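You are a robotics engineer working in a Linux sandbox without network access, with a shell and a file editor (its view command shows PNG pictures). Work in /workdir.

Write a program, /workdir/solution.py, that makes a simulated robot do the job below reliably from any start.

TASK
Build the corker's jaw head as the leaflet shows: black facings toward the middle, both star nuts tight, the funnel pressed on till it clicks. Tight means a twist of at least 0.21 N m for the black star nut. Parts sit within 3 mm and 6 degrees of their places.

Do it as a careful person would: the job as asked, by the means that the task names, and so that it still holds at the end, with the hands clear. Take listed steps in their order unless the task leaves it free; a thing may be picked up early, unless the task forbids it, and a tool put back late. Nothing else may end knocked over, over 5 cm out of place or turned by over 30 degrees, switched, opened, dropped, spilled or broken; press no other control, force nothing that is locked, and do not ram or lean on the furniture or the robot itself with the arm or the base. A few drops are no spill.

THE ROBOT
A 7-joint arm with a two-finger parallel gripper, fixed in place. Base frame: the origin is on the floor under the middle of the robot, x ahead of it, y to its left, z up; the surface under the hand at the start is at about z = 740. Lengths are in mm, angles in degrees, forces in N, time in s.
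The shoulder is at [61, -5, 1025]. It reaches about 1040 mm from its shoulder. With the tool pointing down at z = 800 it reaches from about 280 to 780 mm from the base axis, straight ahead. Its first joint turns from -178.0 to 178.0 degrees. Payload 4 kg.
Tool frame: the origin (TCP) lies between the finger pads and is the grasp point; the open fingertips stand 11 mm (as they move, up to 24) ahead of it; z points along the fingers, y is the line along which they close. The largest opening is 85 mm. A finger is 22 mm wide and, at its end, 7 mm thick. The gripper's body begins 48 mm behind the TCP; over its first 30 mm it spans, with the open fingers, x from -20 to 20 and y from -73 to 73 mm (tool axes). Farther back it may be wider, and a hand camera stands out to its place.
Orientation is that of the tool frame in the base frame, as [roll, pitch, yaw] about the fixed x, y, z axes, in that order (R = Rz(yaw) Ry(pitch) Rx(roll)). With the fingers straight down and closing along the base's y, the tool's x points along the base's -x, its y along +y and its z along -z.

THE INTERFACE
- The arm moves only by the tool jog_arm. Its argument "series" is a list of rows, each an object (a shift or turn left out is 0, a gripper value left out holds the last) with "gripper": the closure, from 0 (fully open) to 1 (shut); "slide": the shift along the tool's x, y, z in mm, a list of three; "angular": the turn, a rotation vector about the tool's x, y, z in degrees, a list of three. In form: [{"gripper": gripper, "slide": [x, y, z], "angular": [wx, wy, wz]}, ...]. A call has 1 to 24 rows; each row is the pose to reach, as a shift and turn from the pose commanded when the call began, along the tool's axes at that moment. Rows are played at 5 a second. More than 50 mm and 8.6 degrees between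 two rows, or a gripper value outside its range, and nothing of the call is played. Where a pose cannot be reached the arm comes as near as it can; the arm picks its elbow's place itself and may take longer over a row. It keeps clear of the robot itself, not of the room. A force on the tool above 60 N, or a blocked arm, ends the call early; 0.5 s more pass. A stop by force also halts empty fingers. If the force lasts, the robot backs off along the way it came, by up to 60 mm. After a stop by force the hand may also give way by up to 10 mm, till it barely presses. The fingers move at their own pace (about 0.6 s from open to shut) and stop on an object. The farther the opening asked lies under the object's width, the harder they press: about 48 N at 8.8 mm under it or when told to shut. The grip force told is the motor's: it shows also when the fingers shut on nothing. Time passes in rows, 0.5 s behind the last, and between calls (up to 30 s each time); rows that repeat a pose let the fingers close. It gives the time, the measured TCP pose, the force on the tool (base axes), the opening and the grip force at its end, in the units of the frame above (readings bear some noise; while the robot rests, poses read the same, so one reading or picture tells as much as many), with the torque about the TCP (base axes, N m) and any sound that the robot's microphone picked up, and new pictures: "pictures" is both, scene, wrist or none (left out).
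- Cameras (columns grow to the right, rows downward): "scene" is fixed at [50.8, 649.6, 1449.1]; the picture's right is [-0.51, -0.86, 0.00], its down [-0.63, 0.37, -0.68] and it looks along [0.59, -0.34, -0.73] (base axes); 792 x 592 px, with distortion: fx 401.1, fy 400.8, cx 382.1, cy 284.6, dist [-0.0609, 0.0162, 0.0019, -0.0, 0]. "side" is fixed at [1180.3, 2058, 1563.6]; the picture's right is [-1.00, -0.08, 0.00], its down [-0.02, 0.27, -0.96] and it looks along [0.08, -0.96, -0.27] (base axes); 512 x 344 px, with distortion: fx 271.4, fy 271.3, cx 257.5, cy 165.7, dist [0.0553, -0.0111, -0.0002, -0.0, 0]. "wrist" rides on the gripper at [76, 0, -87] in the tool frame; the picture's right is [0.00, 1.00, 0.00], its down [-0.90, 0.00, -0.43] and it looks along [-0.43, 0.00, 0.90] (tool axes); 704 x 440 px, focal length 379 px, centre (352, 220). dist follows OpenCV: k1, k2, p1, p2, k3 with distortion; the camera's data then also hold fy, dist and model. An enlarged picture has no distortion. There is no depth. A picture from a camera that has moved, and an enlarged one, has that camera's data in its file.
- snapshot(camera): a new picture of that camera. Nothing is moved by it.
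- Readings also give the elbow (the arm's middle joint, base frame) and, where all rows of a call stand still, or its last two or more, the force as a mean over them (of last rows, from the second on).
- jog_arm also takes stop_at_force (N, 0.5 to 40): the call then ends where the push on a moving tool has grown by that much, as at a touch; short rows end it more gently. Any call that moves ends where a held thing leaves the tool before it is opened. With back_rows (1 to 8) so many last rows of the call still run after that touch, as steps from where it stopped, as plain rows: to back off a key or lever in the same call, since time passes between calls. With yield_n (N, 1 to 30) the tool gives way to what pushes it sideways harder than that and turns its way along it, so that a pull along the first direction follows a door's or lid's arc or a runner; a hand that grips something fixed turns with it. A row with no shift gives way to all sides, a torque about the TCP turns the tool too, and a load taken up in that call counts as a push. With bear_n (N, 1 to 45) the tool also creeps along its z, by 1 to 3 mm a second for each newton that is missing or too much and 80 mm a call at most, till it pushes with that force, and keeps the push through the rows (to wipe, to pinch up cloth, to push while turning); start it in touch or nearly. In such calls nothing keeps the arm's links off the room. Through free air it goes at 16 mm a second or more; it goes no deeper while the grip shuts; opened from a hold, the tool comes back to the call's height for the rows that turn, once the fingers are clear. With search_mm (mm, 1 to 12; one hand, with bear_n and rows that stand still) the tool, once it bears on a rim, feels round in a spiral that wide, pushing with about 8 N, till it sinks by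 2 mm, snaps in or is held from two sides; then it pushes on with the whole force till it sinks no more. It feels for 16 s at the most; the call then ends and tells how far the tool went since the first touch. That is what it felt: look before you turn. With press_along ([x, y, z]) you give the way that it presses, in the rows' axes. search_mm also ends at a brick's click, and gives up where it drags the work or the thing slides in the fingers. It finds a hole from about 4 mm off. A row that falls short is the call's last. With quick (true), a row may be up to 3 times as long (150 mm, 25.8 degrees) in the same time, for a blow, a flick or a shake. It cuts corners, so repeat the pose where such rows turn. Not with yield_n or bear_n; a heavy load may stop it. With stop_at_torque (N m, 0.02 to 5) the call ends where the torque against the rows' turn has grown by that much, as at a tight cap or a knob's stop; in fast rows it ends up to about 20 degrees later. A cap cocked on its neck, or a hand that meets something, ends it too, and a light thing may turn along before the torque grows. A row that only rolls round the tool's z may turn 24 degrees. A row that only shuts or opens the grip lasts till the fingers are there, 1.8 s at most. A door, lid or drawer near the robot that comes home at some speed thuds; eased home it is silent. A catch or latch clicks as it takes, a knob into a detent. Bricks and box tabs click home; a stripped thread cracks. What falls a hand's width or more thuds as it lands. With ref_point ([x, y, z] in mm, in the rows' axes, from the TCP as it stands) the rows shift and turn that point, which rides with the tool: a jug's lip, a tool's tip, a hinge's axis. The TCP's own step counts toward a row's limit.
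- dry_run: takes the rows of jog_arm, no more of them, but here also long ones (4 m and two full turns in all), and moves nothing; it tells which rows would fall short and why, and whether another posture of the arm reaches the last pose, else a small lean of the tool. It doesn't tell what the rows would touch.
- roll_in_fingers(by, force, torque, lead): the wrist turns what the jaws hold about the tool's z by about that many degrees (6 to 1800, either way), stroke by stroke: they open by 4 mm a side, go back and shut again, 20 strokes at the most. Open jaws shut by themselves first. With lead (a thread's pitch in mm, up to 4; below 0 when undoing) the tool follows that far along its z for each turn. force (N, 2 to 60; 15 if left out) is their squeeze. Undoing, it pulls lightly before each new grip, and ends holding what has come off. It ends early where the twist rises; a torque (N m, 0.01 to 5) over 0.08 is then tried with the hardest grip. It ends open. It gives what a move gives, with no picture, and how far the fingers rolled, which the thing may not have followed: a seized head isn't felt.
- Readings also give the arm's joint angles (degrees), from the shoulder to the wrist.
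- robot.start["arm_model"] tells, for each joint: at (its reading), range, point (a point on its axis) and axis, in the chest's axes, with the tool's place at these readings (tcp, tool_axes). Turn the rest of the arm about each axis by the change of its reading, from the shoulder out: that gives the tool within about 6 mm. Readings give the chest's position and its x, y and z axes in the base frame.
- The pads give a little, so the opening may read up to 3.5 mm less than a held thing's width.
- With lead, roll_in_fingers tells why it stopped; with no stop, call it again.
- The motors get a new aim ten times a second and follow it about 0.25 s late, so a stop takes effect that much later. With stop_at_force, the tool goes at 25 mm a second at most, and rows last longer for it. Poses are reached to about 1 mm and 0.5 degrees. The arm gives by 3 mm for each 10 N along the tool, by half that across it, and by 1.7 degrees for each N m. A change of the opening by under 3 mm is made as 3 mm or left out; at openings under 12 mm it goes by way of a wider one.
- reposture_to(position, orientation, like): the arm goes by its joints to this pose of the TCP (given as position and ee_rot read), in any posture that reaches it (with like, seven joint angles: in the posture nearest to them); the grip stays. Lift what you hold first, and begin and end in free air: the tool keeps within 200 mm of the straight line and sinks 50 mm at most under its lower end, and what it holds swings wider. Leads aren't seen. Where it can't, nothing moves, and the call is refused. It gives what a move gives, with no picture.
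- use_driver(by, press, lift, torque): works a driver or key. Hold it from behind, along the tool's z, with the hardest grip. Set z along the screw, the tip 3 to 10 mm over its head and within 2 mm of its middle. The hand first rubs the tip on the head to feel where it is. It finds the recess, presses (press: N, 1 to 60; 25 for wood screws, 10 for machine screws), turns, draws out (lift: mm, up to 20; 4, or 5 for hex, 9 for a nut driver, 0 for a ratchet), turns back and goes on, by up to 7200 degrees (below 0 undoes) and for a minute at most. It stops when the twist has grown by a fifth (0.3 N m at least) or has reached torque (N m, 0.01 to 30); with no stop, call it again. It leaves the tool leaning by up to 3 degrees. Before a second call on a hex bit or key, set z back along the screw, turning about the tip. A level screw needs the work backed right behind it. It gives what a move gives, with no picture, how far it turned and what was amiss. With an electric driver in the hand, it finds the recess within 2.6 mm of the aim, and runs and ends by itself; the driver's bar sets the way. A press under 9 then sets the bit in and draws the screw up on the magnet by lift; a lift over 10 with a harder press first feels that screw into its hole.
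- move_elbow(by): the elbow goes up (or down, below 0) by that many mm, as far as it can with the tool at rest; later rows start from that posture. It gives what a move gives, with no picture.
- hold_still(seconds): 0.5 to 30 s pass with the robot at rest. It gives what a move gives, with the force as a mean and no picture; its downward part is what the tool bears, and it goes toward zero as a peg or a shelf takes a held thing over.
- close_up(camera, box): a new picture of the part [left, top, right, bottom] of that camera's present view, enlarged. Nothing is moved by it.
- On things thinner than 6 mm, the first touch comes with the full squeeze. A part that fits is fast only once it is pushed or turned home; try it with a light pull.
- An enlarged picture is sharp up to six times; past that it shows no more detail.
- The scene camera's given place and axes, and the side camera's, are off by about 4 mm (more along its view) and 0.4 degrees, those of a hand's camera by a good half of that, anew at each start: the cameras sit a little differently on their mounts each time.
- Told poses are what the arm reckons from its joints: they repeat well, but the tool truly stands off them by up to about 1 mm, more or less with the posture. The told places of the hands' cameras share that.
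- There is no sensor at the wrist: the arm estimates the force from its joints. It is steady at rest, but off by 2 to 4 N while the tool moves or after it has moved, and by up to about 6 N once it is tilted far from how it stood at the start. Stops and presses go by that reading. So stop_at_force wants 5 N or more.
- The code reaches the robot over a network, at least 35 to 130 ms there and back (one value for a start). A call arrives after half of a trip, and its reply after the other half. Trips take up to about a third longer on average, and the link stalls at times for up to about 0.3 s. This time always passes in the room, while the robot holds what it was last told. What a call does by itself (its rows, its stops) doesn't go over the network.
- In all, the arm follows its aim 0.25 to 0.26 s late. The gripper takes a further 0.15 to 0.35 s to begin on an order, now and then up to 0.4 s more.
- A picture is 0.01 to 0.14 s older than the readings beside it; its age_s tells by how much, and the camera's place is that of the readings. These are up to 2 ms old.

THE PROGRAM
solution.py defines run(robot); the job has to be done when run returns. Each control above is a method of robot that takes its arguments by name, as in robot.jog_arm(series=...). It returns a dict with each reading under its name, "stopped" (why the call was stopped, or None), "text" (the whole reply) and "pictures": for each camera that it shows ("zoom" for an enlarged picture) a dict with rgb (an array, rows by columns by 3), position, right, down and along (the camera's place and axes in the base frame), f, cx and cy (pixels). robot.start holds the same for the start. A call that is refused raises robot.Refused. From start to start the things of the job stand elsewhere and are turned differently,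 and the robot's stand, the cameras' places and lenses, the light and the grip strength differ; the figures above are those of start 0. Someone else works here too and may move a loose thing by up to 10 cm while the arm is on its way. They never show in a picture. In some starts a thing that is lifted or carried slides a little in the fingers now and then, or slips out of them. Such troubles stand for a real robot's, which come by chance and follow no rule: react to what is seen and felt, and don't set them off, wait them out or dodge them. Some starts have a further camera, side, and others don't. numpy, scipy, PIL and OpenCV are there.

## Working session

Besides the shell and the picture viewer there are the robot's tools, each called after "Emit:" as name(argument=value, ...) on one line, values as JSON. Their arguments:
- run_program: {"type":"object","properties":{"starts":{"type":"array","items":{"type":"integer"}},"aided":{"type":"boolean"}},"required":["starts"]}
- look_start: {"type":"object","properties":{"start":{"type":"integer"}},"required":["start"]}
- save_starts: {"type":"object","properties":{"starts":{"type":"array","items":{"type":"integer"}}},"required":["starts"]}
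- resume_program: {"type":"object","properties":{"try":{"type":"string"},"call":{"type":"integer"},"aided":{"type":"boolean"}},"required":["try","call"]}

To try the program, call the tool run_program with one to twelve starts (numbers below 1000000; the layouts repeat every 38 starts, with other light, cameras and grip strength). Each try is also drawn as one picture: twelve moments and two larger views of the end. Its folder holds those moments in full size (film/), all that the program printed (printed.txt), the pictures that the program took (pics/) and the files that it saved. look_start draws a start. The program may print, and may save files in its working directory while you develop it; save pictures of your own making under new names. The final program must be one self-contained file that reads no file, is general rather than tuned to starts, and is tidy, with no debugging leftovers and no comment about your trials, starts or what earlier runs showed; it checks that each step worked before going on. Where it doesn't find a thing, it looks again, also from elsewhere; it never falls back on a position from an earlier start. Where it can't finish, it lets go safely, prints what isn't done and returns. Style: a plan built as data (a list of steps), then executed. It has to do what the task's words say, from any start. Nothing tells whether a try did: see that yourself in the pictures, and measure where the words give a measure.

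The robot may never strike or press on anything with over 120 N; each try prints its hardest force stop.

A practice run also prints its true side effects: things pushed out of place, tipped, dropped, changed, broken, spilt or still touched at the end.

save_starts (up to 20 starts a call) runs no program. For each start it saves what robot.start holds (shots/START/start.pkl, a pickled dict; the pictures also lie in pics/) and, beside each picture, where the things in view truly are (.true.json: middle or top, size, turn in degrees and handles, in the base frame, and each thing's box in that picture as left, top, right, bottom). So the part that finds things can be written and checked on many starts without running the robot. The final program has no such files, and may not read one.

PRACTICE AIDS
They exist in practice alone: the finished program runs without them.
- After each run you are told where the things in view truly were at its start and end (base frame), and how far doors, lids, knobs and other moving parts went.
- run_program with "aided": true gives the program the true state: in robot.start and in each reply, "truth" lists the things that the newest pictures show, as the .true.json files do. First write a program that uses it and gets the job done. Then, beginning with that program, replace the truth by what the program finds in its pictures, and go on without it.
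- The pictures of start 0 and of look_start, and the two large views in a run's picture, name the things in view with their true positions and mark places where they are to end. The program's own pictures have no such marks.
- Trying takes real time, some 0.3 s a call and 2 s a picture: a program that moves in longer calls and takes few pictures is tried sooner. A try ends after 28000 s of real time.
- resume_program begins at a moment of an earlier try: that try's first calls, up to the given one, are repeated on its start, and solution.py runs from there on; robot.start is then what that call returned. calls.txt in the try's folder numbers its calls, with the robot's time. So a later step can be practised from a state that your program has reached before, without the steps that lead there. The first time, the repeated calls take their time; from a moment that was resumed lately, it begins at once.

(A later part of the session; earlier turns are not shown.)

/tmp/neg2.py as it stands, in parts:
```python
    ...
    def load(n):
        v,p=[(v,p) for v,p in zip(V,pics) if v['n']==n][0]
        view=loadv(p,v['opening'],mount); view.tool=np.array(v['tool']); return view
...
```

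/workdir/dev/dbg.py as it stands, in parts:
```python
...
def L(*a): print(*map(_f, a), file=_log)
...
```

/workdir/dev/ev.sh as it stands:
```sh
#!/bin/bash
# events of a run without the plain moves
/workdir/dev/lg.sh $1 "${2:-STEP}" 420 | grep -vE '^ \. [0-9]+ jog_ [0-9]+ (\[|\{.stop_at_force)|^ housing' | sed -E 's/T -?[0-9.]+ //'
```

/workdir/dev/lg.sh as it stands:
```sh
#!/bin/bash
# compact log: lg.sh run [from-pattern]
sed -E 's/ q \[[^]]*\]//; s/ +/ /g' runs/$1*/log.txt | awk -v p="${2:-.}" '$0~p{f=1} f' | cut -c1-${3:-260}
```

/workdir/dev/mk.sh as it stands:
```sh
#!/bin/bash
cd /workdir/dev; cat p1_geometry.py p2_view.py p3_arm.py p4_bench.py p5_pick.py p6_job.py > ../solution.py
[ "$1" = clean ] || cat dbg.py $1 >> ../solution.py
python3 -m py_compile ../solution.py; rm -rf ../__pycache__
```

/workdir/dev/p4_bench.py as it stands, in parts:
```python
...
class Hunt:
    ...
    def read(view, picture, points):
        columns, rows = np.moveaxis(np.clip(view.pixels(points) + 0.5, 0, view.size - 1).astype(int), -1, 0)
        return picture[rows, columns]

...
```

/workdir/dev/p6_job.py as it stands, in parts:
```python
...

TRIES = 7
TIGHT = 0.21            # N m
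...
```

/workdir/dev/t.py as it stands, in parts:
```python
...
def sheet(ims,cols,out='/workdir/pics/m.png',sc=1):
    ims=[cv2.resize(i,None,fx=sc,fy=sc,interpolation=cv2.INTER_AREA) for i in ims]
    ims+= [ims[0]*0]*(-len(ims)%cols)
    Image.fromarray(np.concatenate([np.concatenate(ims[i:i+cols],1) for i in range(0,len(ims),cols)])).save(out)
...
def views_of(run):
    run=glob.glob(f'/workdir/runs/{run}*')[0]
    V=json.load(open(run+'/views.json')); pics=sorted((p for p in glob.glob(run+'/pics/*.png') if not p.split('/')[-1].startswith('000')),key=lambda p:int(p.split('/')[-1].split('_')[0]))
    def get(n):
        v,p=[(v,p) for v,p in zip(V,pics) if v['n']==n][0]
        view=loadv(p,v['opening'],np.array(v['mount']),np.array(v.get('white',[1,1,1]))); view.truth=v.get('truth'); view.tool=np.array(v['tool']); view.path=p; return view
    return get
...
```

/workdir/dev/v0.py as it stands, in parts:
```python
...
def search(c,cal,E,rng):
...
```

```bash
cd /workdir; grep -E "STEP|in_fingers|TROUBLE|  ref|  fit|plan_grasp" runs/027_start52/log.txt | awk '/STEP spring 2/{f=1} /STEP cover/{f=0} f' | cut -c1-170; echo; dev/lg.sh 027_start53 "STEP outlet" 200 | awk '/STEP jaw 1/{exit} 1' | tail -n 26
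```

```text
STEP spring 2 in its slot 0
  plan_grasp G[684.6 120.9 781.5   9.9 180. ] w16.0 o38 True
  fit v269 spring [688.7 118.7 753.9 -80.1   0. ] 1.0
  ref v277 [-0.26 -1.1  -0.51] [ 1.36 -0.01 -0.  ] 1.0
  in_fingers [1.6  0.28 0.  ] [ 0. -0.  0.]
  ref v288 [ 0.01 -0.49  0.85] [ 0.  0. -0.] 1.0
STEP spring 3 in its slot 0
  plan_grasp G[687.7 197.1 781.5  16.2 180. ] w16.0 o38 True
  fit v292 spring [692.4 196.6 753.9 -73.8   0. ] 1.0
  ref v300 [ 0.08  0.81 -0.44] [-0.03 -0.85 -0.  ] 0.95
  in_fingers [ 0.37 -0.83  0.  ] [ 0. -0.  0.]
  ref v308 [ 0.5  -0.36  0.93] [0. 0. 0.] 1.0
STEP spring 4 in its slot 0
  plan_grasp G[786.   88.  772.7   0.  170. ] w16.0 o38 False
  fit v312 spring [791.1  87.9 753.9   0.    0. ] 1.0
  plan_grasp G[712.3  75.5 781.5  -0.6 180. ] w16.0 o38 True
  fit v326 spring [716.6  76.1 753.9  -0.6   0. ] 1.0
  ref v334 [-0.2   1.9   0.34] [-0.64 -0.01  0.  ] 1.0
  in_fingers [ 1.67 -0.18 -0.01] [-0. -0. -0.]
  ref v342 [-0.06  0.94  1.07] [0. 0. 0.] 1.0

 in_fingers [-0.29 -0.42 0. ] [ 0. -0. -0.]
 housing v97 [-0.01 -0.06 0. ] 0.97
 . 98 jog_ 1 [619.5, 49.0, 793.1] [-179.9, 0.2, -0.3] F [0.1, 0.0, 0.1] T 0.11 w 22.6 45.8 t 104 
 . 99 jog_ 7 {'stop_at_force': 6} [619.6, 49.1, 790.1] [-179.9, 0.2, -0.2] F [0.7, 0.3, 1.3] T 0.17 w 22.6 45.2 t 106 stopped in row 7: the force on the tool changed by as much as was asked; the comma
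 off [-0.45 -0.58 10.9 ]
 . 100 jog_ 5 {'bear_n': 12, 'search_mm': 2} [619.4, 48.8, 786.6] [-179.3, -0.6, -0.2] F [2.3, 7.0, 3.8] T 0.24 w 21.8 44.2 t 124 the tool went since the first touch: [-0.3, -0.6, -3.4]
 . 101 jog_ 1 [619.3, 48.9, 786.6] [-179.5, -0.7, 0.0] F [3.1, 7.8, 2.6] T -0.06 w 21.8 43.9 t 124 
 off [-0.37 -0.6 7.4 ]
 off [-0.37 -0.6 7.4 ]
 . 102 jog_ 1 [619.3, 48.9, 786.6] [-179.5, -0.7, 0.0] F [-1.0, 0.6, -1.4] T -0.01 w 29.2 0.1 t 126 
 . 103 jog_ 1 [615.6, 42.7, 794.7] [180.0, 0.0, -0.1] F [-0.2, 0.5, -1.5] T -0.1 w 29.2 0.1 t 127 
 . 104 jog_ 1 [615.6, 42.9, 794.5] [180.0, 0.0, 0.0] F [-0.1, 0.6, -1.5] T -0.09 w 0.0 34.8 t 128 
 . 105 jog_ 1 [619.2, 47.4, 797.5] [179.5, 0.0, -0.1] F [0.3, 0.4, -0.9] T 0.07 w 0.0 34.6 t 129 
 . 106 jog_ 1 [619.1, 51.2, 798.9] [179.5, 0.0, -0.1] F [-0.3, -0.7, -0.3] T 0.0 w 0.0 34.1 t 131 
 . 107 jog_ 7 {'stop_at_force': 6} [619.0, 51.3, 792.8] [179.5, 0.0, -0.1] F [-0.6, 0.8, 1.6] T 0.19 w 0.0 34.4 t 133 stopped in row 5: the force on the tool changed by as much as was asked; the comma
 touch 8.1
 . 108 jog_ 10 {'bear_n': 44} [619.4, 51.3, 784.6] [179.5, -0.1, -0.1] F [-16.9, -0.1, 44.6] T 0.22 w 0.0 35.5 t 135 
 . 109 jog_ 1 [619.4, 51.3, 784.7] [179.5, -0.1, -0.1] F [-7.0, 1.2, 18.2] T 0.23 w 0.0 36.1 t 136 
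 . 110 jog_ 1 [619.4, 51.3, 784.8] [179.5, 0.0, -0.1] F [-3.1, 1.6, 8.2] T 0.23 w 0.0 35.7 t 137 
 . 111 jog_ 1 [619.4, 51.3, 784.9] [179.5, 0.0, -0.1] F [-1.3, 1.8, 3.6] T 0.25 w 0.0 35.0 t 138 
 . 112 jog_ 1 [619.4, 51.3, 785.0] [179.5, 0.0, -0.1] F [-0.6, 1.9, 1.6] T 0.25 w 0.0 34.0 t 138 
 press 8.2
 . 113 jog_ 2 [619.4, 50.3, 815.0] [179.5, 0.0, 0.0] F [0.3, 1.1, -1.3] T -0.07 w 0.0 35.3 t 139 
 . 114 jog_ 1 [619.6, 50.3, 815.1] [179.5, 0.0, -0.1] F [0.2, 1.0, -1.2] T -0.08 w 40.2 0.1 t 141 
 ref v115 [-1.32 0.2 -2.75] [0. 0. 0.] 0.93
 seated True
```

```bash
cd /workdir; python3 - <<'E'
import glob,re,json,numpy as np
for d in sorted(glob.glob('runs/027*'))+sorted(glob.glob('runs/022*')):
    T=open(d+'/log.txt').read()
    seg=T[T.index('STEP outlet'):T.index('STEP jaw 1')]
    t=re.findall(r'touch (\S+)',seg); p=re.findall(r'  press (\S+)',seg)
    b=re.findall(r"\{'bear_n': 44\} (\[[^\]]*\]) \[[^\]]*\] F (\[[^\]]*\]).*?q \[[^\]]*\](.*)",seg)
    V=json.load(open(d+'/views.json'))
    z=[x[3] for v in V for x in v['truth'] if x[0]=='outlet bush']
    print(d[5:],t,p,b[-1][1],b[-1][2][:40],seg.count('search_mm'),z[-1] if z else None)
E
grep -E "STEP|in_fingers|TROUBLE|  ref|  fit|plan_grasp" runs/027_start52/log.txt | awk '/STEP spring 1/{f=1} /STEP spring 2/{f=0} f' | cut -c1-170
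```

```text
027_start46 ['2.7'] ['2.9'] [-15.4, -7.2, 44.2]   0 755.0
027_start48 ['7.2'] ['7.2'] [-11.8, -2.3, 42.9]   1 755.0
027_start49 ['8.2'] ['8.2'] [-14.8, -4.0, 44.8]   1 755.0
027_start51 ['7.5'] ['7.6'] [-14.6, -0.4, 43.4]   1 755.0
027_start52 ['5.4'] ['5.7'] [-12.8, -5.2, 43.2]   1 755.0
027_start53 ['8.1'] ['8.2'] [-16.9, -0.1, 44.6]   1 756.0
027_start54 ['7.0'] ['7.3'] [-14.8, -2.3, 43.1]   1 755.0
027_start55 ['6.0'] ['6.4'] [-17.1, -0.3, 44.5]   1 755.0
027_start56 ['7.6'] ['7.8'] [-12.1, -1.5, 42.6]   1 755.0
027_start57 ['-0.4'] ['0.2'] [-14.7, -1.1, 44.1]   0 755.0
027_start76 ['-0.3'] ['0.2'] [-13.3, -0.8, 42.6]   0 755.0
027_start77 ['7.8'] ['8.3'] [-15.4, -4.3, 44.0]   1 755.0
022_start0 ['-0.3'] ['0.4'] [-14.4, 0.6, 43.7]   0 755.0
022_start1 ['6.8'] ['7.7'] [-13.5, -4.1, 44.0]   1 755.0
022_start13 ['6.2'] ['6.4'] [-14.5, -2.2, 43.4]   1 755.0
022_start15 ['6.0'] ['6.3'] [-15.8, -2.0, 43.6]   1 755.0
STEP spring 1 in its slot 0
  plan_grasp G[ 487.6 -195.   781.5  -15.   180. ] w16.0 o38 True
  fit v192 spring [ 484.6 -193.4  753.9    0.     0. ] 1.0
  ref v200 [0.89 0.93 0.34] [-0.18 -1.2  -0.  ] 0.76
  fit v200 spring [605.  159.1 804.    0.6  12.5] 0.97
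  in_fingers [-4.8  -0.77  7.43] [-0.07 12.42 -0.01]
TROUBLE 207 the spring slid in the fingers
STEP spring 1 in its slot 1
  plan_grasp G[ 598.4 -113.8  781.5  -15.   180. ] w16.0 o38 True
  fit v211 spring [ 595.8 -112.7  753.9    0.     0. ] 1.0
  ref v219 [0.22 0.57 0.5 ] [-0.18 -1.63 -0.  ] 0.78
  fit v219 spring [606.1 160.2 807.    0.5   9.2] 1.0
  in_fingers [-3.75 -0.51  4.8 ] [-0.13  9.22 -0.01]
TROUBLE 226 the spring slid in the fingers
STEP spring 1 in its slot 2
  plan_grasp G[674.2  56.1 781.5   0.  180. ] w16.0 o38 True
  fit v230 spring [671.1  56.3 753.9   0.    0. ] 1.0
  ref v238 [0.76 0.84 0.55] [-0.12 -1.13  0.  ] 0.72
  fit v238 spring [606.3 160.4 806.3  -0.1  10.5] 0.97
  in_fingers [-3.98 -0.83  5.97] [-0.3  10.2  -0.02]
TROUBLE 245 the spring slid in the fingers
STEP spring 1 in its slot 3
  plan_grasp G[702.4  48.8 781.5   4.6 180. ] w16.0 o38 True
  fit v249 spring [700.3  47.8 753.9 -10.4   0. ] 1.0
  ref v257 [0.6  0.28 0.69] [-0.09 -1.09  0.  ] 0.91
  in_fingers [ 0.34 -0.25 -0.  ] [0. 0. 0.]
  ref v265 [1.11 0.2  1.35] [ 0.  0. -0.] 1.0Traceback (most recent call last):
  File "<stdin>", line 4, in <module>
ValueError: substring not found
```

```bash
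cd /workdir; sed -i 's/^TRIES = 7/TRIES = 9/' dev/p6_job.py; dev/mk.sh x3.py
```

```text
(no output)
```

Emit:
run_program(starts=[18,78,79,80,81,82,83,84], aided=true)

```text
start 18: the program ran to its end; ended at 1108 s after 575 calls; force stops 0; side effects: none; picture: runs/028_start18/film.png
truly, at the start (base frame, mm): outlet bush middle [452.0, 116.0, 746.0], turned -40.0 degrees; brass corker jaw middle [613.0, 294.0, 755.0], turned 121.0 degrees; red jaw spring middle [602.0, -59.0, 754.0], turned 68.0 degrees; brass corker jaw middle [496.0, 328.0, 755.0], turned 78.0 degrees; red jaw spring middle [462.0, -114.0, 754.0], turned -127.0 degrees; brass corker jaw middle [422.0, 475.0, 755.0], turned -33.0 degrees; red jaw spring middle [674.0, 265.0, 754.0], turned 35.0 degrees; brass corker jaw middle [386.0, 222.0, 755.0], turned 87.0 degrees; red jaw spring middle [661.0, 115.0, 754.0], turned -28.0 degrees; jaw cover middle [698.0, -135.0, 756.0], turned -113.0 degrees; black star nut middle [551.0, -247.0, 748.0], turned -87.0 degrees; black star nut middle [414.0, 22.0, 748.0], turned -157.0 degrees; cork guide funnel middle [640.0, 469.0, 757.0], turned -52.0 degrees; jaw housing middle [570.0, 100.0, 776.0], turned -90.0 degrees
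truly, at the end (base frame, mm): outlet bush middle [570.0, 100.0, 755.0], turned 153.0 degrees; brass corker jaw middle [579.0, 78.0, 776.0], turned 180.0 degrees; brass corker jaw middle [561.0, 122.0, 776.0], turned 0.0 degrees; red jaw spring middle [610.0, 109.0, 775.0], turned 56.0 degrees; brass corker jaw middle [548.0, 90.0, 776.0], turned 89.0 degrees; brass corker jaw middle [592.0, 109.0, 776.0], turned -91.0 degrees; red jaw spring middle [530.0, 90.0, 775.0], turned -28.0 degrees; jaw cover middle [570.0, 100.0, 795.0], turned 90.0 degrees; black star nut middle [569.0, 24.0, 807.0], turned 80.0 degrees; black star nut middle [571.0, 176.0, 807.0], turned 20.0 degrees; cork guide funnel middle [570.0, 100.0, 810.0], turned -77.0 degrees; jaw housing middle [570.0, 100.0, 776.0], turned -91.0 degrees; plate rest middle [698.0, -135.0, 746.0], turned -113.0 degrees
55 DROP outlet bush at [-1. -0.]
203 DROP spring at [ 27. -26.]
317 the cover slipped out of the fingers
427 the star nut slipped out of the fingers

start 78: the program ran to its end; ended at 1126 s after 746 calls; force stops 0; side effects: none; picture: runs/028_start78/film.png
truly, at the start (base frame, mm): outlet bush middle [698.0, 351.0, 746.0], turned 33.0 degrees; brass corker jaw middle [570.0, 305.0, 755.0], turned 159.0 degrees; red jaw spring middle [809.0, 55.0, 754.0], turned 147.0 degrees; brass corker jaw middle [634.0, 224.0, 755.0], turned 171.0 degrees; red jaw spring middle [715.0, -62.0, 754.0], turned -60.0 degrees; brass corker jaw middle [734.0, 58.0, 755.0], turned -120.0 degrees; red jaw spring middle [681.0, -259.0, 754.0], turned -80.0 degrees; brass corker jaw middle [768.0, 180.0, 755.0], turned 124.0 degrees; red jaw spring middle [752.0, -306.0, 754.0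], turned -169.0 degrees; jaw cover middle [591.0, -174.0, 756.0], turned -108.0 degrees; black star nut middle [746.0, -12.0, 748.0], turned -155.0 degrees; black star nut middle [695.0, -160.0, 748.0], turned -52.0 degrees; cork guide funnel middle [477.0, 362.0, 757.0], turned 25.0 degrees
truly, at the end (base frame, mm): red jaw spring middle [579.0, 41.0, 775.0], turned 147.0 degrees; brass corker jaw middle [610.0, 72.0, 776.0], turned -1.0 degrees; brass corker jaw middle [597.0, 40.0, 776.0], turned 90.0 degrees; jaw cover middle [620.0, 49.0, 795.0], turned 89.0 degrees; black star nut middle [620.0, 126.0, 807.0], turned 21.0 degrees; black star nut middle [659.0, 266.0, 755.0], turned -158.0 degrees; cork guide funnel middle [477.0, 362.0, 757.0], turned 25.0 degrees; jaw housing middle [620.0, 50.0, 776.0], turned -90.0 degrees; plate rest middle [591.0, -174.0, 746.0], turned -108.0 degrees
58 the outlet bush slipped out of the fingers
346 DROP star nut at [ 1. 76.]
525 the star nut is not well gripped
536 the star nut is not well gripped
555 the star nut is not well gripped
568 the star nut is not well gripped
581 the star nut is not well gripped
592 the star nut is not well gripped
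609 the star nut is not well gripped
622 the star nut is not well gripped
744 no star nut was found that can be taken
Stopped because no star nut was found that can be taken. Not done: star nut 2 tight, funnel clicked into the cover.

start 79: the program ran to its end; ended at 1237 s after 650 calls; force stops 0; side effects: none; picture: runs/028_start79/film.png
truly, at the start (base frame, mm): outlet bush middle [494.0, 157.0, 746.0], turned 128.0 degrees; brass corker jaw middle [594.0, 568.0, 755.0], turned -150.0 degrees; red jaw spring middle [790.0, -24.0, 754.0], turned 102.0 degrees; brass corker jaw middle [417.0, 267.0, 755.0], turned 172.0 degrees; red jaw spring middle [682.0, 23.0, 754.0], turned -109.0 degrees; brass corker jaw middle [820.0, 116.0, 755.0], turned -126.0 degrees; red jaw spring middle [516.0, 276.0, 754.0], turned -119.0 degrees; brass corker jaw middle [821.0, 486.0, 755.0], turned -173.0 degrees; red jaw spring middle [480.0, -68.0, 754.0], turned -35.0 degrees; jaw cover middle [650.0, -106.0, 756.0], turned -57.0 degrees; black star nut middle [729.0, 118.0, 748.0], turned 123.0 degrees; black star nut middle [699.0, -311.0, 748.0], turned -29.0 degrees; cork guide funnel middle [567.0, 451.0, 757.0], turned 45.0 degrees; jaw housing middle [620.0, 150.0, 776.0], turned -90.0 degrees; plate rest middle [650.0, -106.0, 746.0], turned -57.0 degrees
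truly, at the end (base frame, mm): outlet bush middle [620.0, 150.0, 755.0], turned 111.0 degrees; brass corker jaw middle [612.0, 172.0, 776.0], turned -1.0 degrees; brass corker jaw middle [642.0, 159.0, 776.0], turned -91.0 degrees; red jaw spring middle [580.0, 142.0, 775.0], turned 175.0 degrees; brass corker jaw middle [598.0, 141.0, 776.0], turned 90.0 degrees; brass corker jaw middle [629.0, 128.0, 776.0], turned 179.0 degrees; red jaw spring middle [660.0, 159.0, 775.0], turned -28.0 degrees; jaw cover middle [620.0, 150.0, 795.0], turned -91.0 degrees; black star nut middle [621.0, 226.0, 807.0], turned -38.0 degrees; black star nut middle [620.0, 74.0, 807.0], turned -160.0 degrees; cork guide funnel middle [620.0, 150.0, 810.0], turned 0.0 degrees; jaw housing middle [620.0, 150.0, 776.0], turned -90.0 degrees; plate rest middle [650.0, -106.0, 746.0], turned -57.0 degrees
105 DROP jaw at [22.  9.]
381 the spring slipped out of the fingers
471 DROP star nut at [-1. 76.]
546 DROP star nut at [  15. -106.]

start 80: the program ran to its end; ended at 673 s after 416 calls; force stops 0; side effects: none; picture: runs/028_start80/film.png
truly, at the start (base frame, mm): outlet bush middle [472.0, 123.0, 746.0], turned 127.0 degrees; brass corker jaw middle [391.0, 66.0, 755.0], turned 116.0 degrees; red jaw spring middle [463.0, -91.0, 754.0], turned -152.0 degrees; brass corker jaw middle [560.0, 223.0, 755.0], turned 8.0 degrees; red jaw spring middle [394.0, -334.0, 754.0], turned 142.0 degrees; brass corker jaw middle [402.0, -41.0, 755.0], turned 17.0 degrees; red jaw spring middle [542.0, -262.0, 754.0], turned -107.0 degrees; brass corker jaw middle [379.0, 230.0, 755.0], turned 101.0 degrees; red jaw spring middle [578.0, -326.0, 754.0], turned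 -27.0 degrees; jaw cover middle [669.0, -253.0, 756.0], turned -79.0 degrees; black star nut middle [522.0, -497.0, 748.0], turned -21.0 degrees; black star nut middle [550.0, -187.0, 748.0], turned -115.0 degrees; cork guide funnel middle [653.0, 191.0, 757.0], turned 103.0 degrees; jaw housing middle [570.0, 0.0, 776.0], turned -90.0 degrees; plate rest middle [669.0, -253.0, 746.0], turned -79.0 degrees; leaflet middle [880.0, -15.0, 873.0], turned -76.0 degrees
truly, at the end (base frame, mm): outlet bush middle [570.0, 0.0, 755.0], turned 29.0 degrees; brass corker jaw middle [548.0, -10.0, 776.0], turned 90.0 degrees; red jaw spring middle [610.0, 9.0, 775.0], turned -136.0 degrees; brass corker jaw middle [579.0, -23.0, 776.0], turned 180.0 degrees; red jaw spring middle [561.0, 40.0, 775.0], turned 98.0 degrees; brass corker jaw middle [592.0, 9.0, 776.0], turned -90.0 degrees; red jaw spring middle [530.0, -10.0, 775.0], turned -77.0 degrees; brass corker jaw middle [561.0, 22.0, 776.0], turned 0.0 degrees; red jaw spring middle [579.0, -41.0, 775.0], turned 93.0 degrees; jaw cover middle [637.0, -95.0, 765.0], turned -114.0 degrees; black star nut middle [522.0, -497.0, 748.0], turned -21.0 degrees; black star nut middle [550.0, -187.0, 748.0], turned -115.0 degrees; cork guide funnel middle [653.0, 191.0, 757.0], turned 103.0 degrees; jaw housing middle [570.0, 0.0, 776.0], turned -90.0 degrees; plate rest middle [669.0, -253.0, 746.0], turned -79.0 degrees; leaflet middle [880.0, -15.0, 873.0], turned -76.0 degrees
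64 DROP outlet bush at [-17.  30.]
108 DROP jaw at [-31.  34.]
304 DROP cover at [0. 1.]
331 no cover was found that can be taken
342 no cover was found that can be taken
353 no cover was found that can be taken
366 no cover was found that can be taken
377 no cover was found that can be taken
390 no cover was found that can be taken
402 no cover was found that can be taken
414 no cover was found that can be taken
Stopped because no cover was found that can be taken. Not done: cover on the studs, star nut 1 tight, star nut 2 tight, funnel clicked into the cover.

start 81: the program ran to its end; ended at 1600 s after 1020 calls; force stops 0; side effects: jaw nut1 on the floor; picture: runs/028_start81/film.png
truly, at the start (base frame, mm): outlet bush middle [707.0, 9.0, 746.0], turned -88.0 degrees; brass corker jaw middle [330.0, 196.0, 755.0], turned -60.0 degrees; red jaw spring middle [406.0, -135.0, 754.0], turned -149.0 degrees; brass corker jaw middle [732.0, 152.0, 755.0], turned -12.0 degrees; red jaw spring middle [511.0, -444.0, 754.0], turned -19.0 degrees; brass corker jaw middle [581.0, 163.0, 755.0], turned 131.0 degrees; red jaw spring middle [632.0, -360.0, 754.0], turned 85.0 degrees; brass corker jaw middle [687.0, 66.0, 755.0], turned 140.0 degrees; red jaw spring middle [448.0, -184.0, 754.0], turned -108.0 degrees; jaw cover middle [695.0, -242.0, 756.0], turned -128.0 degrees; black star nut middle [450.0, -60.0, 748.0], turned 123.0 degrees; black star nut middle [475.0, -374.0, 748.0], turned 103.0 degrees; cork guide funnel middle [436.0, 59.0, 757.0], turned -6.0 degrees; jaw housing middle [570.0, 0.0, 776.0], turned -90.0 degrees; leaflet middle [926.0, 14.0, 873.0], turned -86.0 degrees
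truly, at the end (base frame, mm): outlet bush middle [570.0, 0.0, 755.0], turned -57.0 degrees; brass corker jaw middle [591.0, 9.0, 776.0], turned -90.0 degrees; red jaw spring middle [609.0, 9.0, 775.0], turned -134.0 degrees; brass corker jaw middle [579.0, -22.0, 776.0], turned -180.0 degrees; red jaw spring middle [529.0, -9.0, 775.0], turned 26.0 degrees; brass corker jaw middle [560.0, 22.0, 776.0], turned 0.0 degrees; brass corker jaw middle [547.0, -9.0, 776.0], turned 89.0 degrees; red jaw spring middle [561.0, 40.0, 775.0], turned -168.0 degrees; jaw cover middle [570.0, 0.0, 795.0], turned 90.0 degrees; black star nut middle [570.0, 76.0, 807.0], turned -40.0 degrees; black star nut middle [-1554.0, -978.0, 15.0], turned -170.0 degrees; cork guide funnel middle [436.0, 59.0, 757.0], turned -6.0 degrees; jaw housing middle [570.0, 0.0, 776.0], turned -90.0 degrees; plate rest middle [695.0, -242.0, 746.0], turned -128.0 degrees
155 DROP jaw at [-2. -0.]
299 DROP cover at [ 68. -96.]
408 DROP star nut at [ -0. -76.]
441 no star nut was found that can be taken
461 the star nut is not well gripped
480 the star nut is not well gripped
601 no star nut was found that can be taken
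700 no star nut was found that can be taken
796 no star nut was found that can be taken
892 no star nut was found that can be taken
1018 no star nut was found that can be taken
Stopped because no star nut was found that can be taken. Not done: star nut 2 tight, funnel clicked into the cover.

start 82: the program ran to its end; ended at 803 s after 476 calls; force stops 0; side effects: none; picture: runs/028_start82/film.png
truly, at the start (base frame, mm): outlet bush middle [353.0, 373.0, 746.0], turned 117.0 degrees; brass corker jaw middle [769.0, 108.0, 755.0], turned 60.0 degrees; red jaw spring middle [577.0, -293.0, 754.0], turned -20.0 degrees; brass corker jaw middle [764.0, 235.0, 755.0], turned -83.0 degrees; red jaw spring middle [606.0, 257.0, 754.0], turned -101.0 degrees; brass corker jaw middle [415.0, 315.0, 755.0], turned 16.0 degrees; red jaw spring middle [762.0, 32.0, 754.0], turned 147.0 degrees; brass corker jaw middle [746.0, 370.0, 755.0], turned 61.0 degrees; red jaw spring middle [509.0, 158.0, 754.0], turned 28.0 degrees; jaw cover middle [640.0, -178.0, 756.0], turned -90.0 degrees; black star nut middle [556.0, -159.0, 748.0], turned 124.0 degrees; black star nut middle [515.0, -56.0, 748.0], turned 84.0 degrees; cork guide funnel middle [445.0, 162.0, 757.0], turned 81.0 degrees; plate rest middle [640.0, -178.0, 746.0], turned -90.0 degrees; jaw housing middle [620.0, 100.0, 776.0], turned -90.0 degrees
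truly, at the end (base frame, mm): brass corker jaw middle [597.0, 92.0, 776.0], turned 90.0 degrees; red jaw spring middle [611.0, 141.0, 775.0], turned 144.0 degrees; brass corker jaw middle [610.0, 123.0, 776.0], turned 0.0 degrees; red jaw spring middle [580.0, 92.0, 775.0], turned -131.0 degrees; brass corker jaw middle [641.0, 110.0, 776.0], turned -90.0 degrees; brass corker jaw middle [629.0, 79.0, 776.0], turned 180.0 degrees; red jaw spring middle [659.0, 110.0, 775.0], turned 12.0 degrees; jaw cover middle [624.0, 101.0, 808.0], turned -90.0 degrees; black star nut middle [556.0, -159.0, 748.0], turned 124.0 degrees; black star nut middle [515.0, -56.0, 748.0], turned 84.0 degrees; cork guide funnel middle [445.0, 162.0, 757.0], turned 81.0 degrees; jaw housing middle [619.0, 101.0, 776.0], turned -90.0 degrees; plate rest middle [640.0, -178.0, 746.0], turned -90.0 degrees
201 DROP jaw at [18.  6.]
218 the move was stopped in row 6: the arm was blocked (hand on something outside); the commanded pose is now the measured one
375 DROP cover at [0. 0.]
401 no cover was found that can be taken
411 no cover was found that can be taken
422 no cover was found that can be taken
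432 no cover was found that can be taken
441 no cover was found that can be taken
452 no cover was found that can be taken
463 no cover was found that can be taken
474 no cover was found that can be taken
Stopped because no cover was found that can be taken. Not done: cover on the studs, star nut 1 tight, star nut 2 tight, funnel clicked into the cover.

start 83: the program ran to its end; ended at 1096 s after 570 calls; force stops 0; side effects: none; picture: runs/028_start83/film.png
truly, at the start (base frame, mm): outlet bush middle [627.0, 401.0, 746.0], turned -17.0 degrees; brass corker jaw middle [674.0, 277.0, 755.0], turned -77.0 degrees; red jaw spring middle [426.0, 88.0, 754.0], turned 54.0 degrees; brass corker jaw middle [722.0, 173.0, 755.0], turned -79.0 degrees; red jaw spring middle [630.0, -265.0, 754.0], turned 91.0 degrees; brass corker jaw middle [506.0, 380.0, 755.0], turned -17.0 degrees; red jaw spring middle [666.0, -4.0, 754.0], turned 114.0 degrees; brass corker jaw middle [643.0, 525.0, 755.0], turned -122.0 degrees; red jaw spring middle [375.0, -264.0, 754.0], turned -30.0 degrees; jaw cover middle [636.0, -141.0, 756.0], turned -113.0 degrees; black star nut middle [370.0, -48.0, 748.0], turned 163.0 degrees; black star nut middle [422.0, -276.0, 748.0], turned 124.0 degrees; cork guide funnel middle [356.0, 477.0, 757.0], turned 89.0 degrees; jaw housing middle [570.0, 150.0, 776.0], turned -90.0 degrees
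truly, at the end (base frame, mm): outlet bush middle [571.0, 150.0, 755.0], turned -14.0 degrees; brass corker jaw middle [561.0, 172.0, 776.0], turned -1.0 degrees; red jaw spring middle [609.0, 158.0, 775.0], turned 39.0 degrees; brass corker jaw middle [548.0, 141.0, 776.0], turned 89.0 degrees; brass corker jaw middle [592.0, 159.0, 776.0], turned -91.0 degrees; red jaw spring middle [530.0, 141.0, 775.0], turned 114.0 degrees; brass corker jaw middle [579.0, 127.0, 776.0], turned 180.0 degrees; jaw cover middle [570.0, 151.0, 795.0], turned 90.0 degrees; black star nut middle [571.0, 226.0, 807.0], turned -43.0 degrees; black star nut middle [569.0, 74.0, 807.0], turned -162.0 degrees; cork guide funnel middle [570.0, 151.0, 810.0], turned -115.0 degrees; jaw housing middle [570.0, 150.0, 776.0], turned -90.0 degrees; plate rest middle [637.0, -141.0, 746.0], turned -113.0 degrees
58 DROP outlet bush at [26. 65.]
164 DROP jaw at [68.  7.]
351 DROP star nut at [-0. 76.]
426 DROP star nut at [ -0. -75.]
512 DROP funnel at [-37. 103.]

start 84: the program ran to its end; ended at 1192 s after 634 calls; force stops 1, the hardest at 60 N; side effects: none; picture: runs/028_start84/film.png
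truly, at the start (base frame, mm): outlet bush middle [566.0, 29.0, 746.0], turned -164.0 degrees; brass corker jaw middle [716.0, 339.0, 755.0], turned -28.0 degrees; red jaw spring middle [476.0, -152.0, 754.0], turned 76.0 degrees; brass corker jaw middle [699.0, 547.0, 755.0], turned -37.0 degrees; red jaw spring middle [577.0, -57.0, 754.0], turned -127.0 degrees; brass corker jaw middle [529.0, 465.0, 755.0], turned 58.0 degrees; red jaw spring middle [500.0, -9.0, 754.0], turned -158.0 degrees; brass corker jaw middle [452.0, 228.0, 755.0], turned 123.0 degrees; red jaw spring middle [692.0, 200.0, 754.0], turned 26.0 degrees; jaw cover middle [658.0, -51.0, 756.0], turned -83.0 degrees; black star nut middle [742.0, -35.0, 748.0], turned 45.0 degrees; black star nut middle [569.0, -124.0, 748.0], turned 80.0 degrees; cork guide funnel middle [432.0, 343.0, 757.0], turned -22.0 degrees; jaw housing middle [570.0, 200.0, 776.0], turned -90.0 degrees; plate rest middle [658.0, -51.0, 746.0], turned -83.0 degrees
truly, at the end (base frame, mm): outlet bush middle [571.0, 199.0, 755.0], turned -164.0 degrees; brass corker jaw middle [548.0, 190.0, 776.0], turned 89.0 degrees; red jaw spring middle [610.0, 208.0, 775.0], turned 91.0 degrees; brass corker jaw middle [579.0, 178.0, 776.0], turned 180.0 degrees; red jaw spring middle [530.0, 190.0, 775.0], turned -127.0 degrees; brass corker jaw middle [592.0, 209.0, 776.0], turned -91.0 degrees; brass corker jaw middle [561.0, 222.0, 776.0], turned 0.0 degrees; jaw cover middle [571.0, 199.0, 795.0], turned -91.0 degrees; black star nut middle [570.0, 123.0, 807.0], turned -43.0 degrees; black star nut middle [571.0, 275.0, 807.0], turned -100.0 degrees; cork guide funnel middle [571.0, 199.0, 810.0], turned -68.0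 degrees; plate rest middle [658.0, -51.0, 746.0], turned -83.0 degrees; jaw housing middle [570.0, 199.0, 776.0], turned -90.0 degrees
120 DROP jaw at [-9. 22.]
161 the jaw lands on a jaw
384 DROP cover at [ 45. -88.]
445 DROP star nut at [-0. 76.]
522 DROP star nut at [  0. -76.]
```

```bash
cd /workdir; ls runs | tail -8; grep -n "^TRIES" dev/p6_job.py; for s in 80 82; do echo == $s; dev/ev.sh 028_start$s "DROP cover" | grep -vE "^ \. " | head -22 | cut -c1-190; done
```

```text
028_start18
028_start78
028_start79
028_start80
028_start81
028_start82
028_start83
028_start84
28:TRIES = 9
== 80
TROUBLE 304 DROP cover at [0. 1.]
STEP cover on the studs 1
 ref v309 [ 0.3 -0.17 -0.03] [0. 0. 0.21] 0.21
 seated False
 fit v314 cover [ 622.7 -158.8 756.4 66.9 0. ] 0.16
 fit v314 cover [ 623.7 -147.6 745.7 30.9 0. ] 0.12
 hunt cover v316 v318 v320 [ 637.3 -94.3 766.5 -114. 54. ] 0.68 12
 regroup False
 plan_grasp None
 fit v323 jaw [ 677.3 -255.2 755.4 101.1 0. ] 0.38
 fit v323 jaw [ 681.9 -258.5 749.4 101.1 90. ] 0.54
 fit v323 jaw [ 681.9 -258.6 749.4 101.1 90. ] 0.23
 fit v323 jaw [ 671. -254. 762.4 89.8 90. ] 0.14
 fit v323 jaw [ 669.4 -258.4 762.4 94.3 90. ] 0.11
 fit v323 jaw [ 678.6 -261.8 755.4 101.1 180. ] 0.42
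 fit v324 outlet bush [ 649.5 -183.8 746.4 0. 0. ] 0.12
 fit v324 outlet bush [ 643.5 -204.4 751.9 -172.8 90. ] 0.16
 fit v324 cover [ 671.5 -203.4 756.1 151.7 0. ] 0.14
 fit v324 cover [ 651.7 -180.5 745.5 66.2 0. ] 0.16
 fit v324 star nut [ 669.6 -203.8 748.4 31.7 0. ] 0.02
 fit v324 star nut [ 650.7 -182. 748.4 11.1 180. ] 0.05
 fit v324 star nut [ 669.6 -197.1 755.4 9. 90. ] 0.03
== 82
TROUBLE 375 DROP cover at [0. 0.]
STEP cover on the studs 1
 ref v380 [ 0.13 0.3 -0.23] [ 0. 0. -0.42] 0.2
 seated False
 fit v385 jaw [ 622.1 -136. 755.4 -0.6 0. ] 0.2
 fit v385 jaw [ 626.3 -132.4 749.4 -0.7 90. ] 0.28
 fit v385 jaw [ 626.4 -132.4 749.4 179.2 90. ] 0.31
 fit v385 jaw [ 629.1 -136. 762.4 -0.6 90. ] 0.28
 fit v385 jaw [ 619.4 -126.3 762.4 179.1 90. ] 0.37
 fit v385 jaw [ 622.3 -136.5 755.4 177.6 180. ] 0.21
 fit v386 cover [338.3 78.1 755.6 103.2 0. ] 0.16
 fit v386 cover [342. 81. 744.4 89.6 0. ] 0.16
 hunt cover v388 v390 v392 [622. 102. 807.9 -90.7 28.1] 0.58 13
 regroup False
 plan_grasp None
 fit v395 cover [340.4 69.2 757.5 -0.1 0. ] 0.15
 fit v395 cover [329.2 94.2 744.7 70.4 0. ] 0.17
 hunt cover v397 v399 v401 [621.8 102.5 808.1 -90.8 28.3] 0.5 13
TROUBLE 401 no cover was found that can be taken
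STEP cover on the studs 2
 regroup False
 plan_grasp None
```

```bash
cd /workdir; for s in 78 81; do echo == $s; dev/ev.sh 028_start$s "DROP star nut" | grep -vE "^ \. |^ fit|^ stroke|^ off" | head -44 | cut -c1-150; done
```

```text
== 78
TROUBLE 346 DROP star nut at [ 1. 76.]
STEP star nut 1 tight 1
 ref v351 [0.1 0.34 0.58] [ 0. 0. -0.09] 0.18
 seated False
 regroup False
 plan_grasp G[635.2 228.6 765.1 -45. 130. ] w30.0 o52 False
 setting_place [661.4 285. 766. 112. 140. ]
 plan_grasp G[662.1 253.3 770.2 -68.2 145. ] w30.0 o52 False
 hunt star nut v387 v389 v391 [619.1 47.1 795.6 96.3 63.7] 0.37 7
 hunt star nut v399 v401 v403 [664.6 262.7 755.5 -62.2 97.6] 0.3 7
 plan_grasp G[746.1 -13.3 768.6 24.4 180. ] w30.0 o52 True
 ref v414 [-0.35 -0.48 -1.03] [-0.06 0.15 -0.06] 0.99
 in_fingers [0.44 0.53 0. ] [-0. -0. -0.07]
 touch 0.0
 ref v455 [ 0.34 -0.12 1.26] [0. 0. 0.92] 1.0
 seated True
STEP star nut 2 tight 0
 plan_grasp G[293.8 34.2 774.2 -8.6 175. ] w16 o38 False
TROUBLE 525 the star nut is not well gripped
STEP star nut 2 tight 1
 regroup False
 plan_grasp G[313.7 -21.2 781.2 2.5 165. ] w16 o38 False
TROUBLE 536 the star nut is not well gripped
STEP star nut 2 tight 2
 regroup False
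 plan_grasp G[299.2 41.6 773.7 -7.2 165. ] w16 o26 False
TROUBLE 555 the star nut is not well gripped
STEP star nut 2 tight 3
 regroup False
 plan_grasp G[306.1 24.4 773.7 12.6 165. ] w16 o38 False
TROUBLE 568 the star nut is not well gripped
STEP star nut 2 tight 4
 regroup False
 plan_grasp G[310.4 8.2 773.7 7.1 165. ] w16 o38 False
TROUBLE 581 the star nut is not well gripped
STEP star nut 2 tight 5
 regroup False
 plan_grasp G[305.1 2.1 781.5 6.1 170. ] w16 o38 False
TROUBLE 592 the star nut is not well gripped
STEP star nut 2 tight 6
 regroup False
 plan_grasp G[300.6 28.7 781.5 12.7 170. ] w16 o22 False
TROUBLE 609 the star nut is not well gripped
STEP star nut 2 tight 7
== 81
TROUBLE 408 DROP star nut at [ -0. -76.]
STEP star nut 2 tight 1
 ref v413 [-0.01 -0.32 0.61] [ 0. 0. -0.2] 0.21
 seated False
 hunt star nut v419 v421 v423 [ 567.2 3.5 793.9 -134.2 69.6] 0.48 7
 regroup False
 plan_grasp None
 hunt star nut v427 v429 v431 [571.8 1. 801. 131.4 109.9] 0.43 7
 hunt star nut v437 v439 v441 [566.2 5. 799.7 0.2 101.2] 0.32 7
TROUBLE 441 no star nut was found that can be taken
STEP star nut 2 tight 2
 ref v445 [-0.13 -0.06 1.64] [ 0. 0. -0.21] 0.21
 seated False
 hunt star nut v450 v452 v454 [ 567.3 2.5 794.2 -131.1 61.8] 0.46 7
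 regroup False
 plan_grasp G[569.1 -0.3 823.5 -56. 175. ] w30.0 o52 False
TROUBLE 461 the star nut is not well gripped
STEP star nut 2 tight 3
 hunt star nut v468 v470 v472 [568.7 -2.9 793.3 -97.7 49.2] 0.51 7
 regroup False
 plan_grasp G[568.8 -1.4 823. 87.8 180. ] w30.0 o52 False
TROUBLE 480 the star nut is not well gripped
STEP star nut 2 tight 4
 hunt star nut v487 v489 v491 [566.7 -1.8 793.6 -69.6 40.1] 0.32 7
 hunt star nut v497 v499 v501 [567. -3. 802.5 170.9 106.7] 0.41 7
 regroup False
 hunt star nut v591 v593 v595 [568.9 -0.5 808.1 67.8 62.1] 0.29 7
 hunt star nut v597 v599 v601 [568.7 1. 808.5 -41.6 58.6] 0.41 7
TROUBLE 601 no star nut was found that can be taken
STEP star nut 2 tight 5
 hunt star nut v606 v608 v610 [565.7 -4.3 799.4 155.6 114.7] 0.36 7
 hunt star nut v616 v618 v620 [572.4 0.2 802.1 -69.7 106.7] 0.43 7
 regroup False
 plan_grasp None
TROUBLE 700 no star nut was found that can be taken
STEP star nut 2 tight 6
 hunt star nut v705 v707 v709 [ 572.3 0.3 801.9 -156.6 107.4] 0.34 7
 hunt star nut v715 v717 v719 [565.3 4. 801.8 63.4 110.3] 0.35 7
 regroup False
 plan_grasp None
TROUBLE 796 no star nut was found that can be taken
STEP star nut 2 tight 7
 hunt star nut v801 v803 v805 [ 573.2 0.9 797.4 -100. 108.7] 0.4 7
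 hunt star nut v811 v813 v815 [572.2 0.5 802.6 -61.7 106.5] 0.41 7
```

```bash
cd /workdir; python3 - <<'E'
exec(open('/workdir/dev/t.py').read())
a=views_of('028_start80'); b=views_of('028_start82'); c=views_of('028_start78'); d=views_of('028_start81')
V=json.load(open('runs/028_start78/views.json')); print([(v['n'],v['name'][0]) for v in V if 372<v['n']<405 or 505<v['n']<526])
ims=[a(318).rgb,b(390).rgb,c(401).rgb,d(421).rgb]
for g,n in ((a,318),(b,390),(c,401),(d,421)): print([t for t in g(n).truth if t[0] in('jaw cover','black star nut')])
sheet(ims,2,sc=0.9)
E
```

```text
[(376, 'w'), (377, 'z'), (380, 'z'), (384, 'w'), (385, 'z'), (387, 'w'), (389, 'w'), (391, 'w'), (393, 'w'), (394, 'z'), (395, 'z'), (397, 'w'), (399, 'w'), (401, 'w'), (403, 'w'), (506, 'z'), (507, 'z'), (508, 'z'), (510, 'w'), (512, 'w'), (513, 'z'), (514, 'z'), (515, 'z'), (516, 'z'), (517, 'z'), (518, 'z'), (521, 'z')]
[['jaw cover', 637.0, -95.0, 765.0, -114.0, 54], ['black star nut', 522.0, -497.0, 748.0, -21.0, 0], ['black star nut', 550.0, -187.0, 748.0, -115.0, 0]]
[['jaw cover', 624.0, 101.0, 808.0, -90.0, 29], ['black star nut', 556.0, -159.0, 748.0, 124.0, 0], ['black star nut', 515.0, -56.0, 748.0, 84.0, 0]]
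[['jaw cover', 619.0, 49.0, 795.0, 90.0, 0], ['black star nut', 746.0, -12.0, 748.0, -155.0, 0], ['black star nut', 659.0, 266.0, 755.0, -158.0, 90]]
[['jaw cover', 570.0, 0.0, 795.0, 90.0, 0], ['black star nut', 570.0, 76.0, 807.0, -40.0, 0], ['black star nut', -1554.0, -978.0, 15.0, -170.0, 90]]
```

View /workdir/pics/m.png

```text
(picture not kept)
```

```bash
cd /workdir; python3 - <<'E'
import glob,re,numpy as np
for d in sorted(glob.glob('runs/0[12]*')):
    try: L=open(d+'/log.txt').read().split('\n')
    except: continue
    for i,l in enumerate(L):
        if 'TROUBLE' in l and 'slipped' in l:
            mv=[x for x in L[max(0,i-40):i] if x.startswith('   . ')]
            P=[np.array(eval(re.findall(r'\[[^\]]*\]',x.split('} ')[-1])[0])) for x in mv]
            w=[float(re.search(r' w (\S+) (\S+)',x).group(2)) for x in mv]
            k=len(mv)-1
            j=k-1
            while j>0 and w[j]>4: j-=1
            H=re.findall(r'calibrate \[([^\]]*)\]','\n'.join(L))
            h=np.array(H[0].split()[:2],float) if H else np.zeros(2)
            print(d[5:].replace('start',''),l.split('the ')[1][:9].replace('slipped',''),'calls',k-j-1,'from pick',int(np.linalg.norm(P[k][:2]-P[j+1][:2])),'z',int(P[k][2]),'rel housing',(P[k][:2]-h).astype(int))
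E
```

```text
021_12 spring sl calls 1 from pick 0 z 841 rel housing [-127 -277]
021_12 spring sl calls 1 from pick 0 z 841 rel housing [ 98 106]
021_12 cover sli calls 1 from pick 0 z 832 rel housing [  49 -281]
021_13 jaw slipp calls 1 from pick 0 z 832 rel housing [132 323]
021_2 cover sli calls 3 from pick 190 z 848 rel housing [  0 -35]
021_6 outlet bu calls 2 from pick 0 z 858 rel housing [-266  273]
022_13 jaw slipp calls 3 from pick 161 z 868 rel housing [ 4 64]
022_13 jaw slipp calls 1 from pick 0 z 841 rel housing [ -1 333]
022_16 outlet bu calls 3 from pick 316 z 857 rel housing [0 0]
022_18 outlet bu calls 3 from pick 73 z 856 rel housing [-43   8]
022_18 outlet bu calls 1 from pick 0 z 830 rel housing [-97  16]
022_18 jaw slipp calls 1 from pick 0 z 842 rel housing [-183  132]
022_44 jaw slipp calls 1 from pick 0 z 841 rel housing [ 17 229]
023_13 cover sli calls 1 from pick 0 z 833 rel housing [  34 -228]
023_16 outlet bu calls 3 from pick 250 z 858 rel housing [-27  61]
023_16 jaw slipp calls 1 from pick 0 z 842 rel housing [-138   75]
023_16 spring sl calls 3 from pick 167 z 869 rel housing [ -53 -160]
023_16 spring sl calls 1 from pick 0 z 827 rel housing [-104 -209]
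023_42 spring sl calls 3 from pick 195 z 869 rel housing [  22 -128]
024_18 jaw slipp calls 1 from pick 0 z 842 rel housing [-71 237]
024_42 star nut  calls 3 from pick 294 z 856 rel housing [  17 -209]
024_43 cover sli calls 3 from pick 82 z 847 rel housing [68 -9]
027_46 star nut  calls 3 from pick 170 z 854 rel housing [  32 -156]
027_46 star nut  calls 2 from pick 0 z 855 rel housing [ 171 -235]
027_48 jaw slipp calls 1 from pick 0 z 841 rel housing [-152  -12]
027_55 star nut  calls 3 from pick 225 z 854 rel housing [-40 -65]
027_57 funnel sl calls 3 from pick 178 z 869 rel housing [ 8 42]
027_76 jaw slipp calls 3 from pick 135 z 862 rel housing [105 211]
028_18 cover sli calls 3 from pick 211 z 847 rel housing [ 35 -44]
028_18 star nut  calls 3 from pick 271 z 854 rel housing [ -1 -76]
028_78 outlet bu calls 2 from pick 0 z 856 rel housing [ 77 299]
028_79 spring sl calls 3 from pick 86 z 867 rel housing [  52 -100]
```

```bash
cd /workdir; grep -E "fit v(377|380|385|394|395) " runs/028_start78/log.txt | grep -E "nut" | cut -c1-110; grep -E "fit v5(1[3-9]|2[01]) " runs/028_start78/log.txt | grep nut | sort -k10 -n | awk '$NF>0.4' | cut -c1-110; python3 - <<'E'
exec(open('/workdir/dev/t.py').read())
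c=views_of('028_start78')
print([t for t in c(385).truth if 'nut' in t[0]],[t for t in c(380).truth if 'nut' in t[0]])
sheet([c(n).rgb for n in (380,385,395,521)],2,sc=0.6)
E
```

```text
  fit v377 star nut [658.8 260.5 748.2  23.1   0. ] 0.24
  fit v377 star nut [660.1 261.1 748.2  21.8 180. ] 0.22
  fit v377 star nut [657.3 264.9 755.2  21.8  90. ] 0.52
  fit v377 star nut [657.4 264.9 755.2 -68.2  90. ] 0.61
  fit v380 star nut [658.3 263.2 755.2 -62.1  90. ] 0.59
  fit v385 star nut [659.8 260.9 748.2  21.8   0. ] 0.31
  fit v385 star nut [658.5 266.  748.2  53.8 180. ] 0.18
  fit v385 star nut [657.4 265.  755.2  21.7  90. ] 0.57
  fit v385 star nut [657.5 265.1 755.2 -68.2  90. ] 0.62
  fit v395 star nut [ 591.1 -113.7  748.2   23.4    0. ] 0.05
  fit v395 star nut [ 611.9 -106.5  748.2   46.5  180. ] 0.08
  fit v395 star nut [ 605.1 -139.6  755.2 -108.    90. ] 0.02
  fit v395 star nut [ 604.6 -140.3  755.2  -19.7   90. ] 0.05
  fit v514 star nut [292.6 -24.5 755.2  92.7  90. ] 0.7
  fit v515 star nut [291.9  32.5 755.2  81.4  90. ] 0.67
  fit v515 star nut [293.6  32.2 755.2 171.3  90. ] 0.66
  fit v521 star nut [291.5  26.3 755.2  79.9  90. ] 0.67
  fit v514 star nut [ 294.   -24.1  755.2 -177.5   90. ] 0.71
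[['black star nut', 746.0, -12.0, 748.0, -155.0, 0], ['black star nut', 659.0, 266.0, 755.0, -158.0, 90]] [['black star nut', 746.0, -12.0, 748.0, -155.0, 0], ['black star nut', 659.0, 266.0, 755.0, -158.0, 90]]
```

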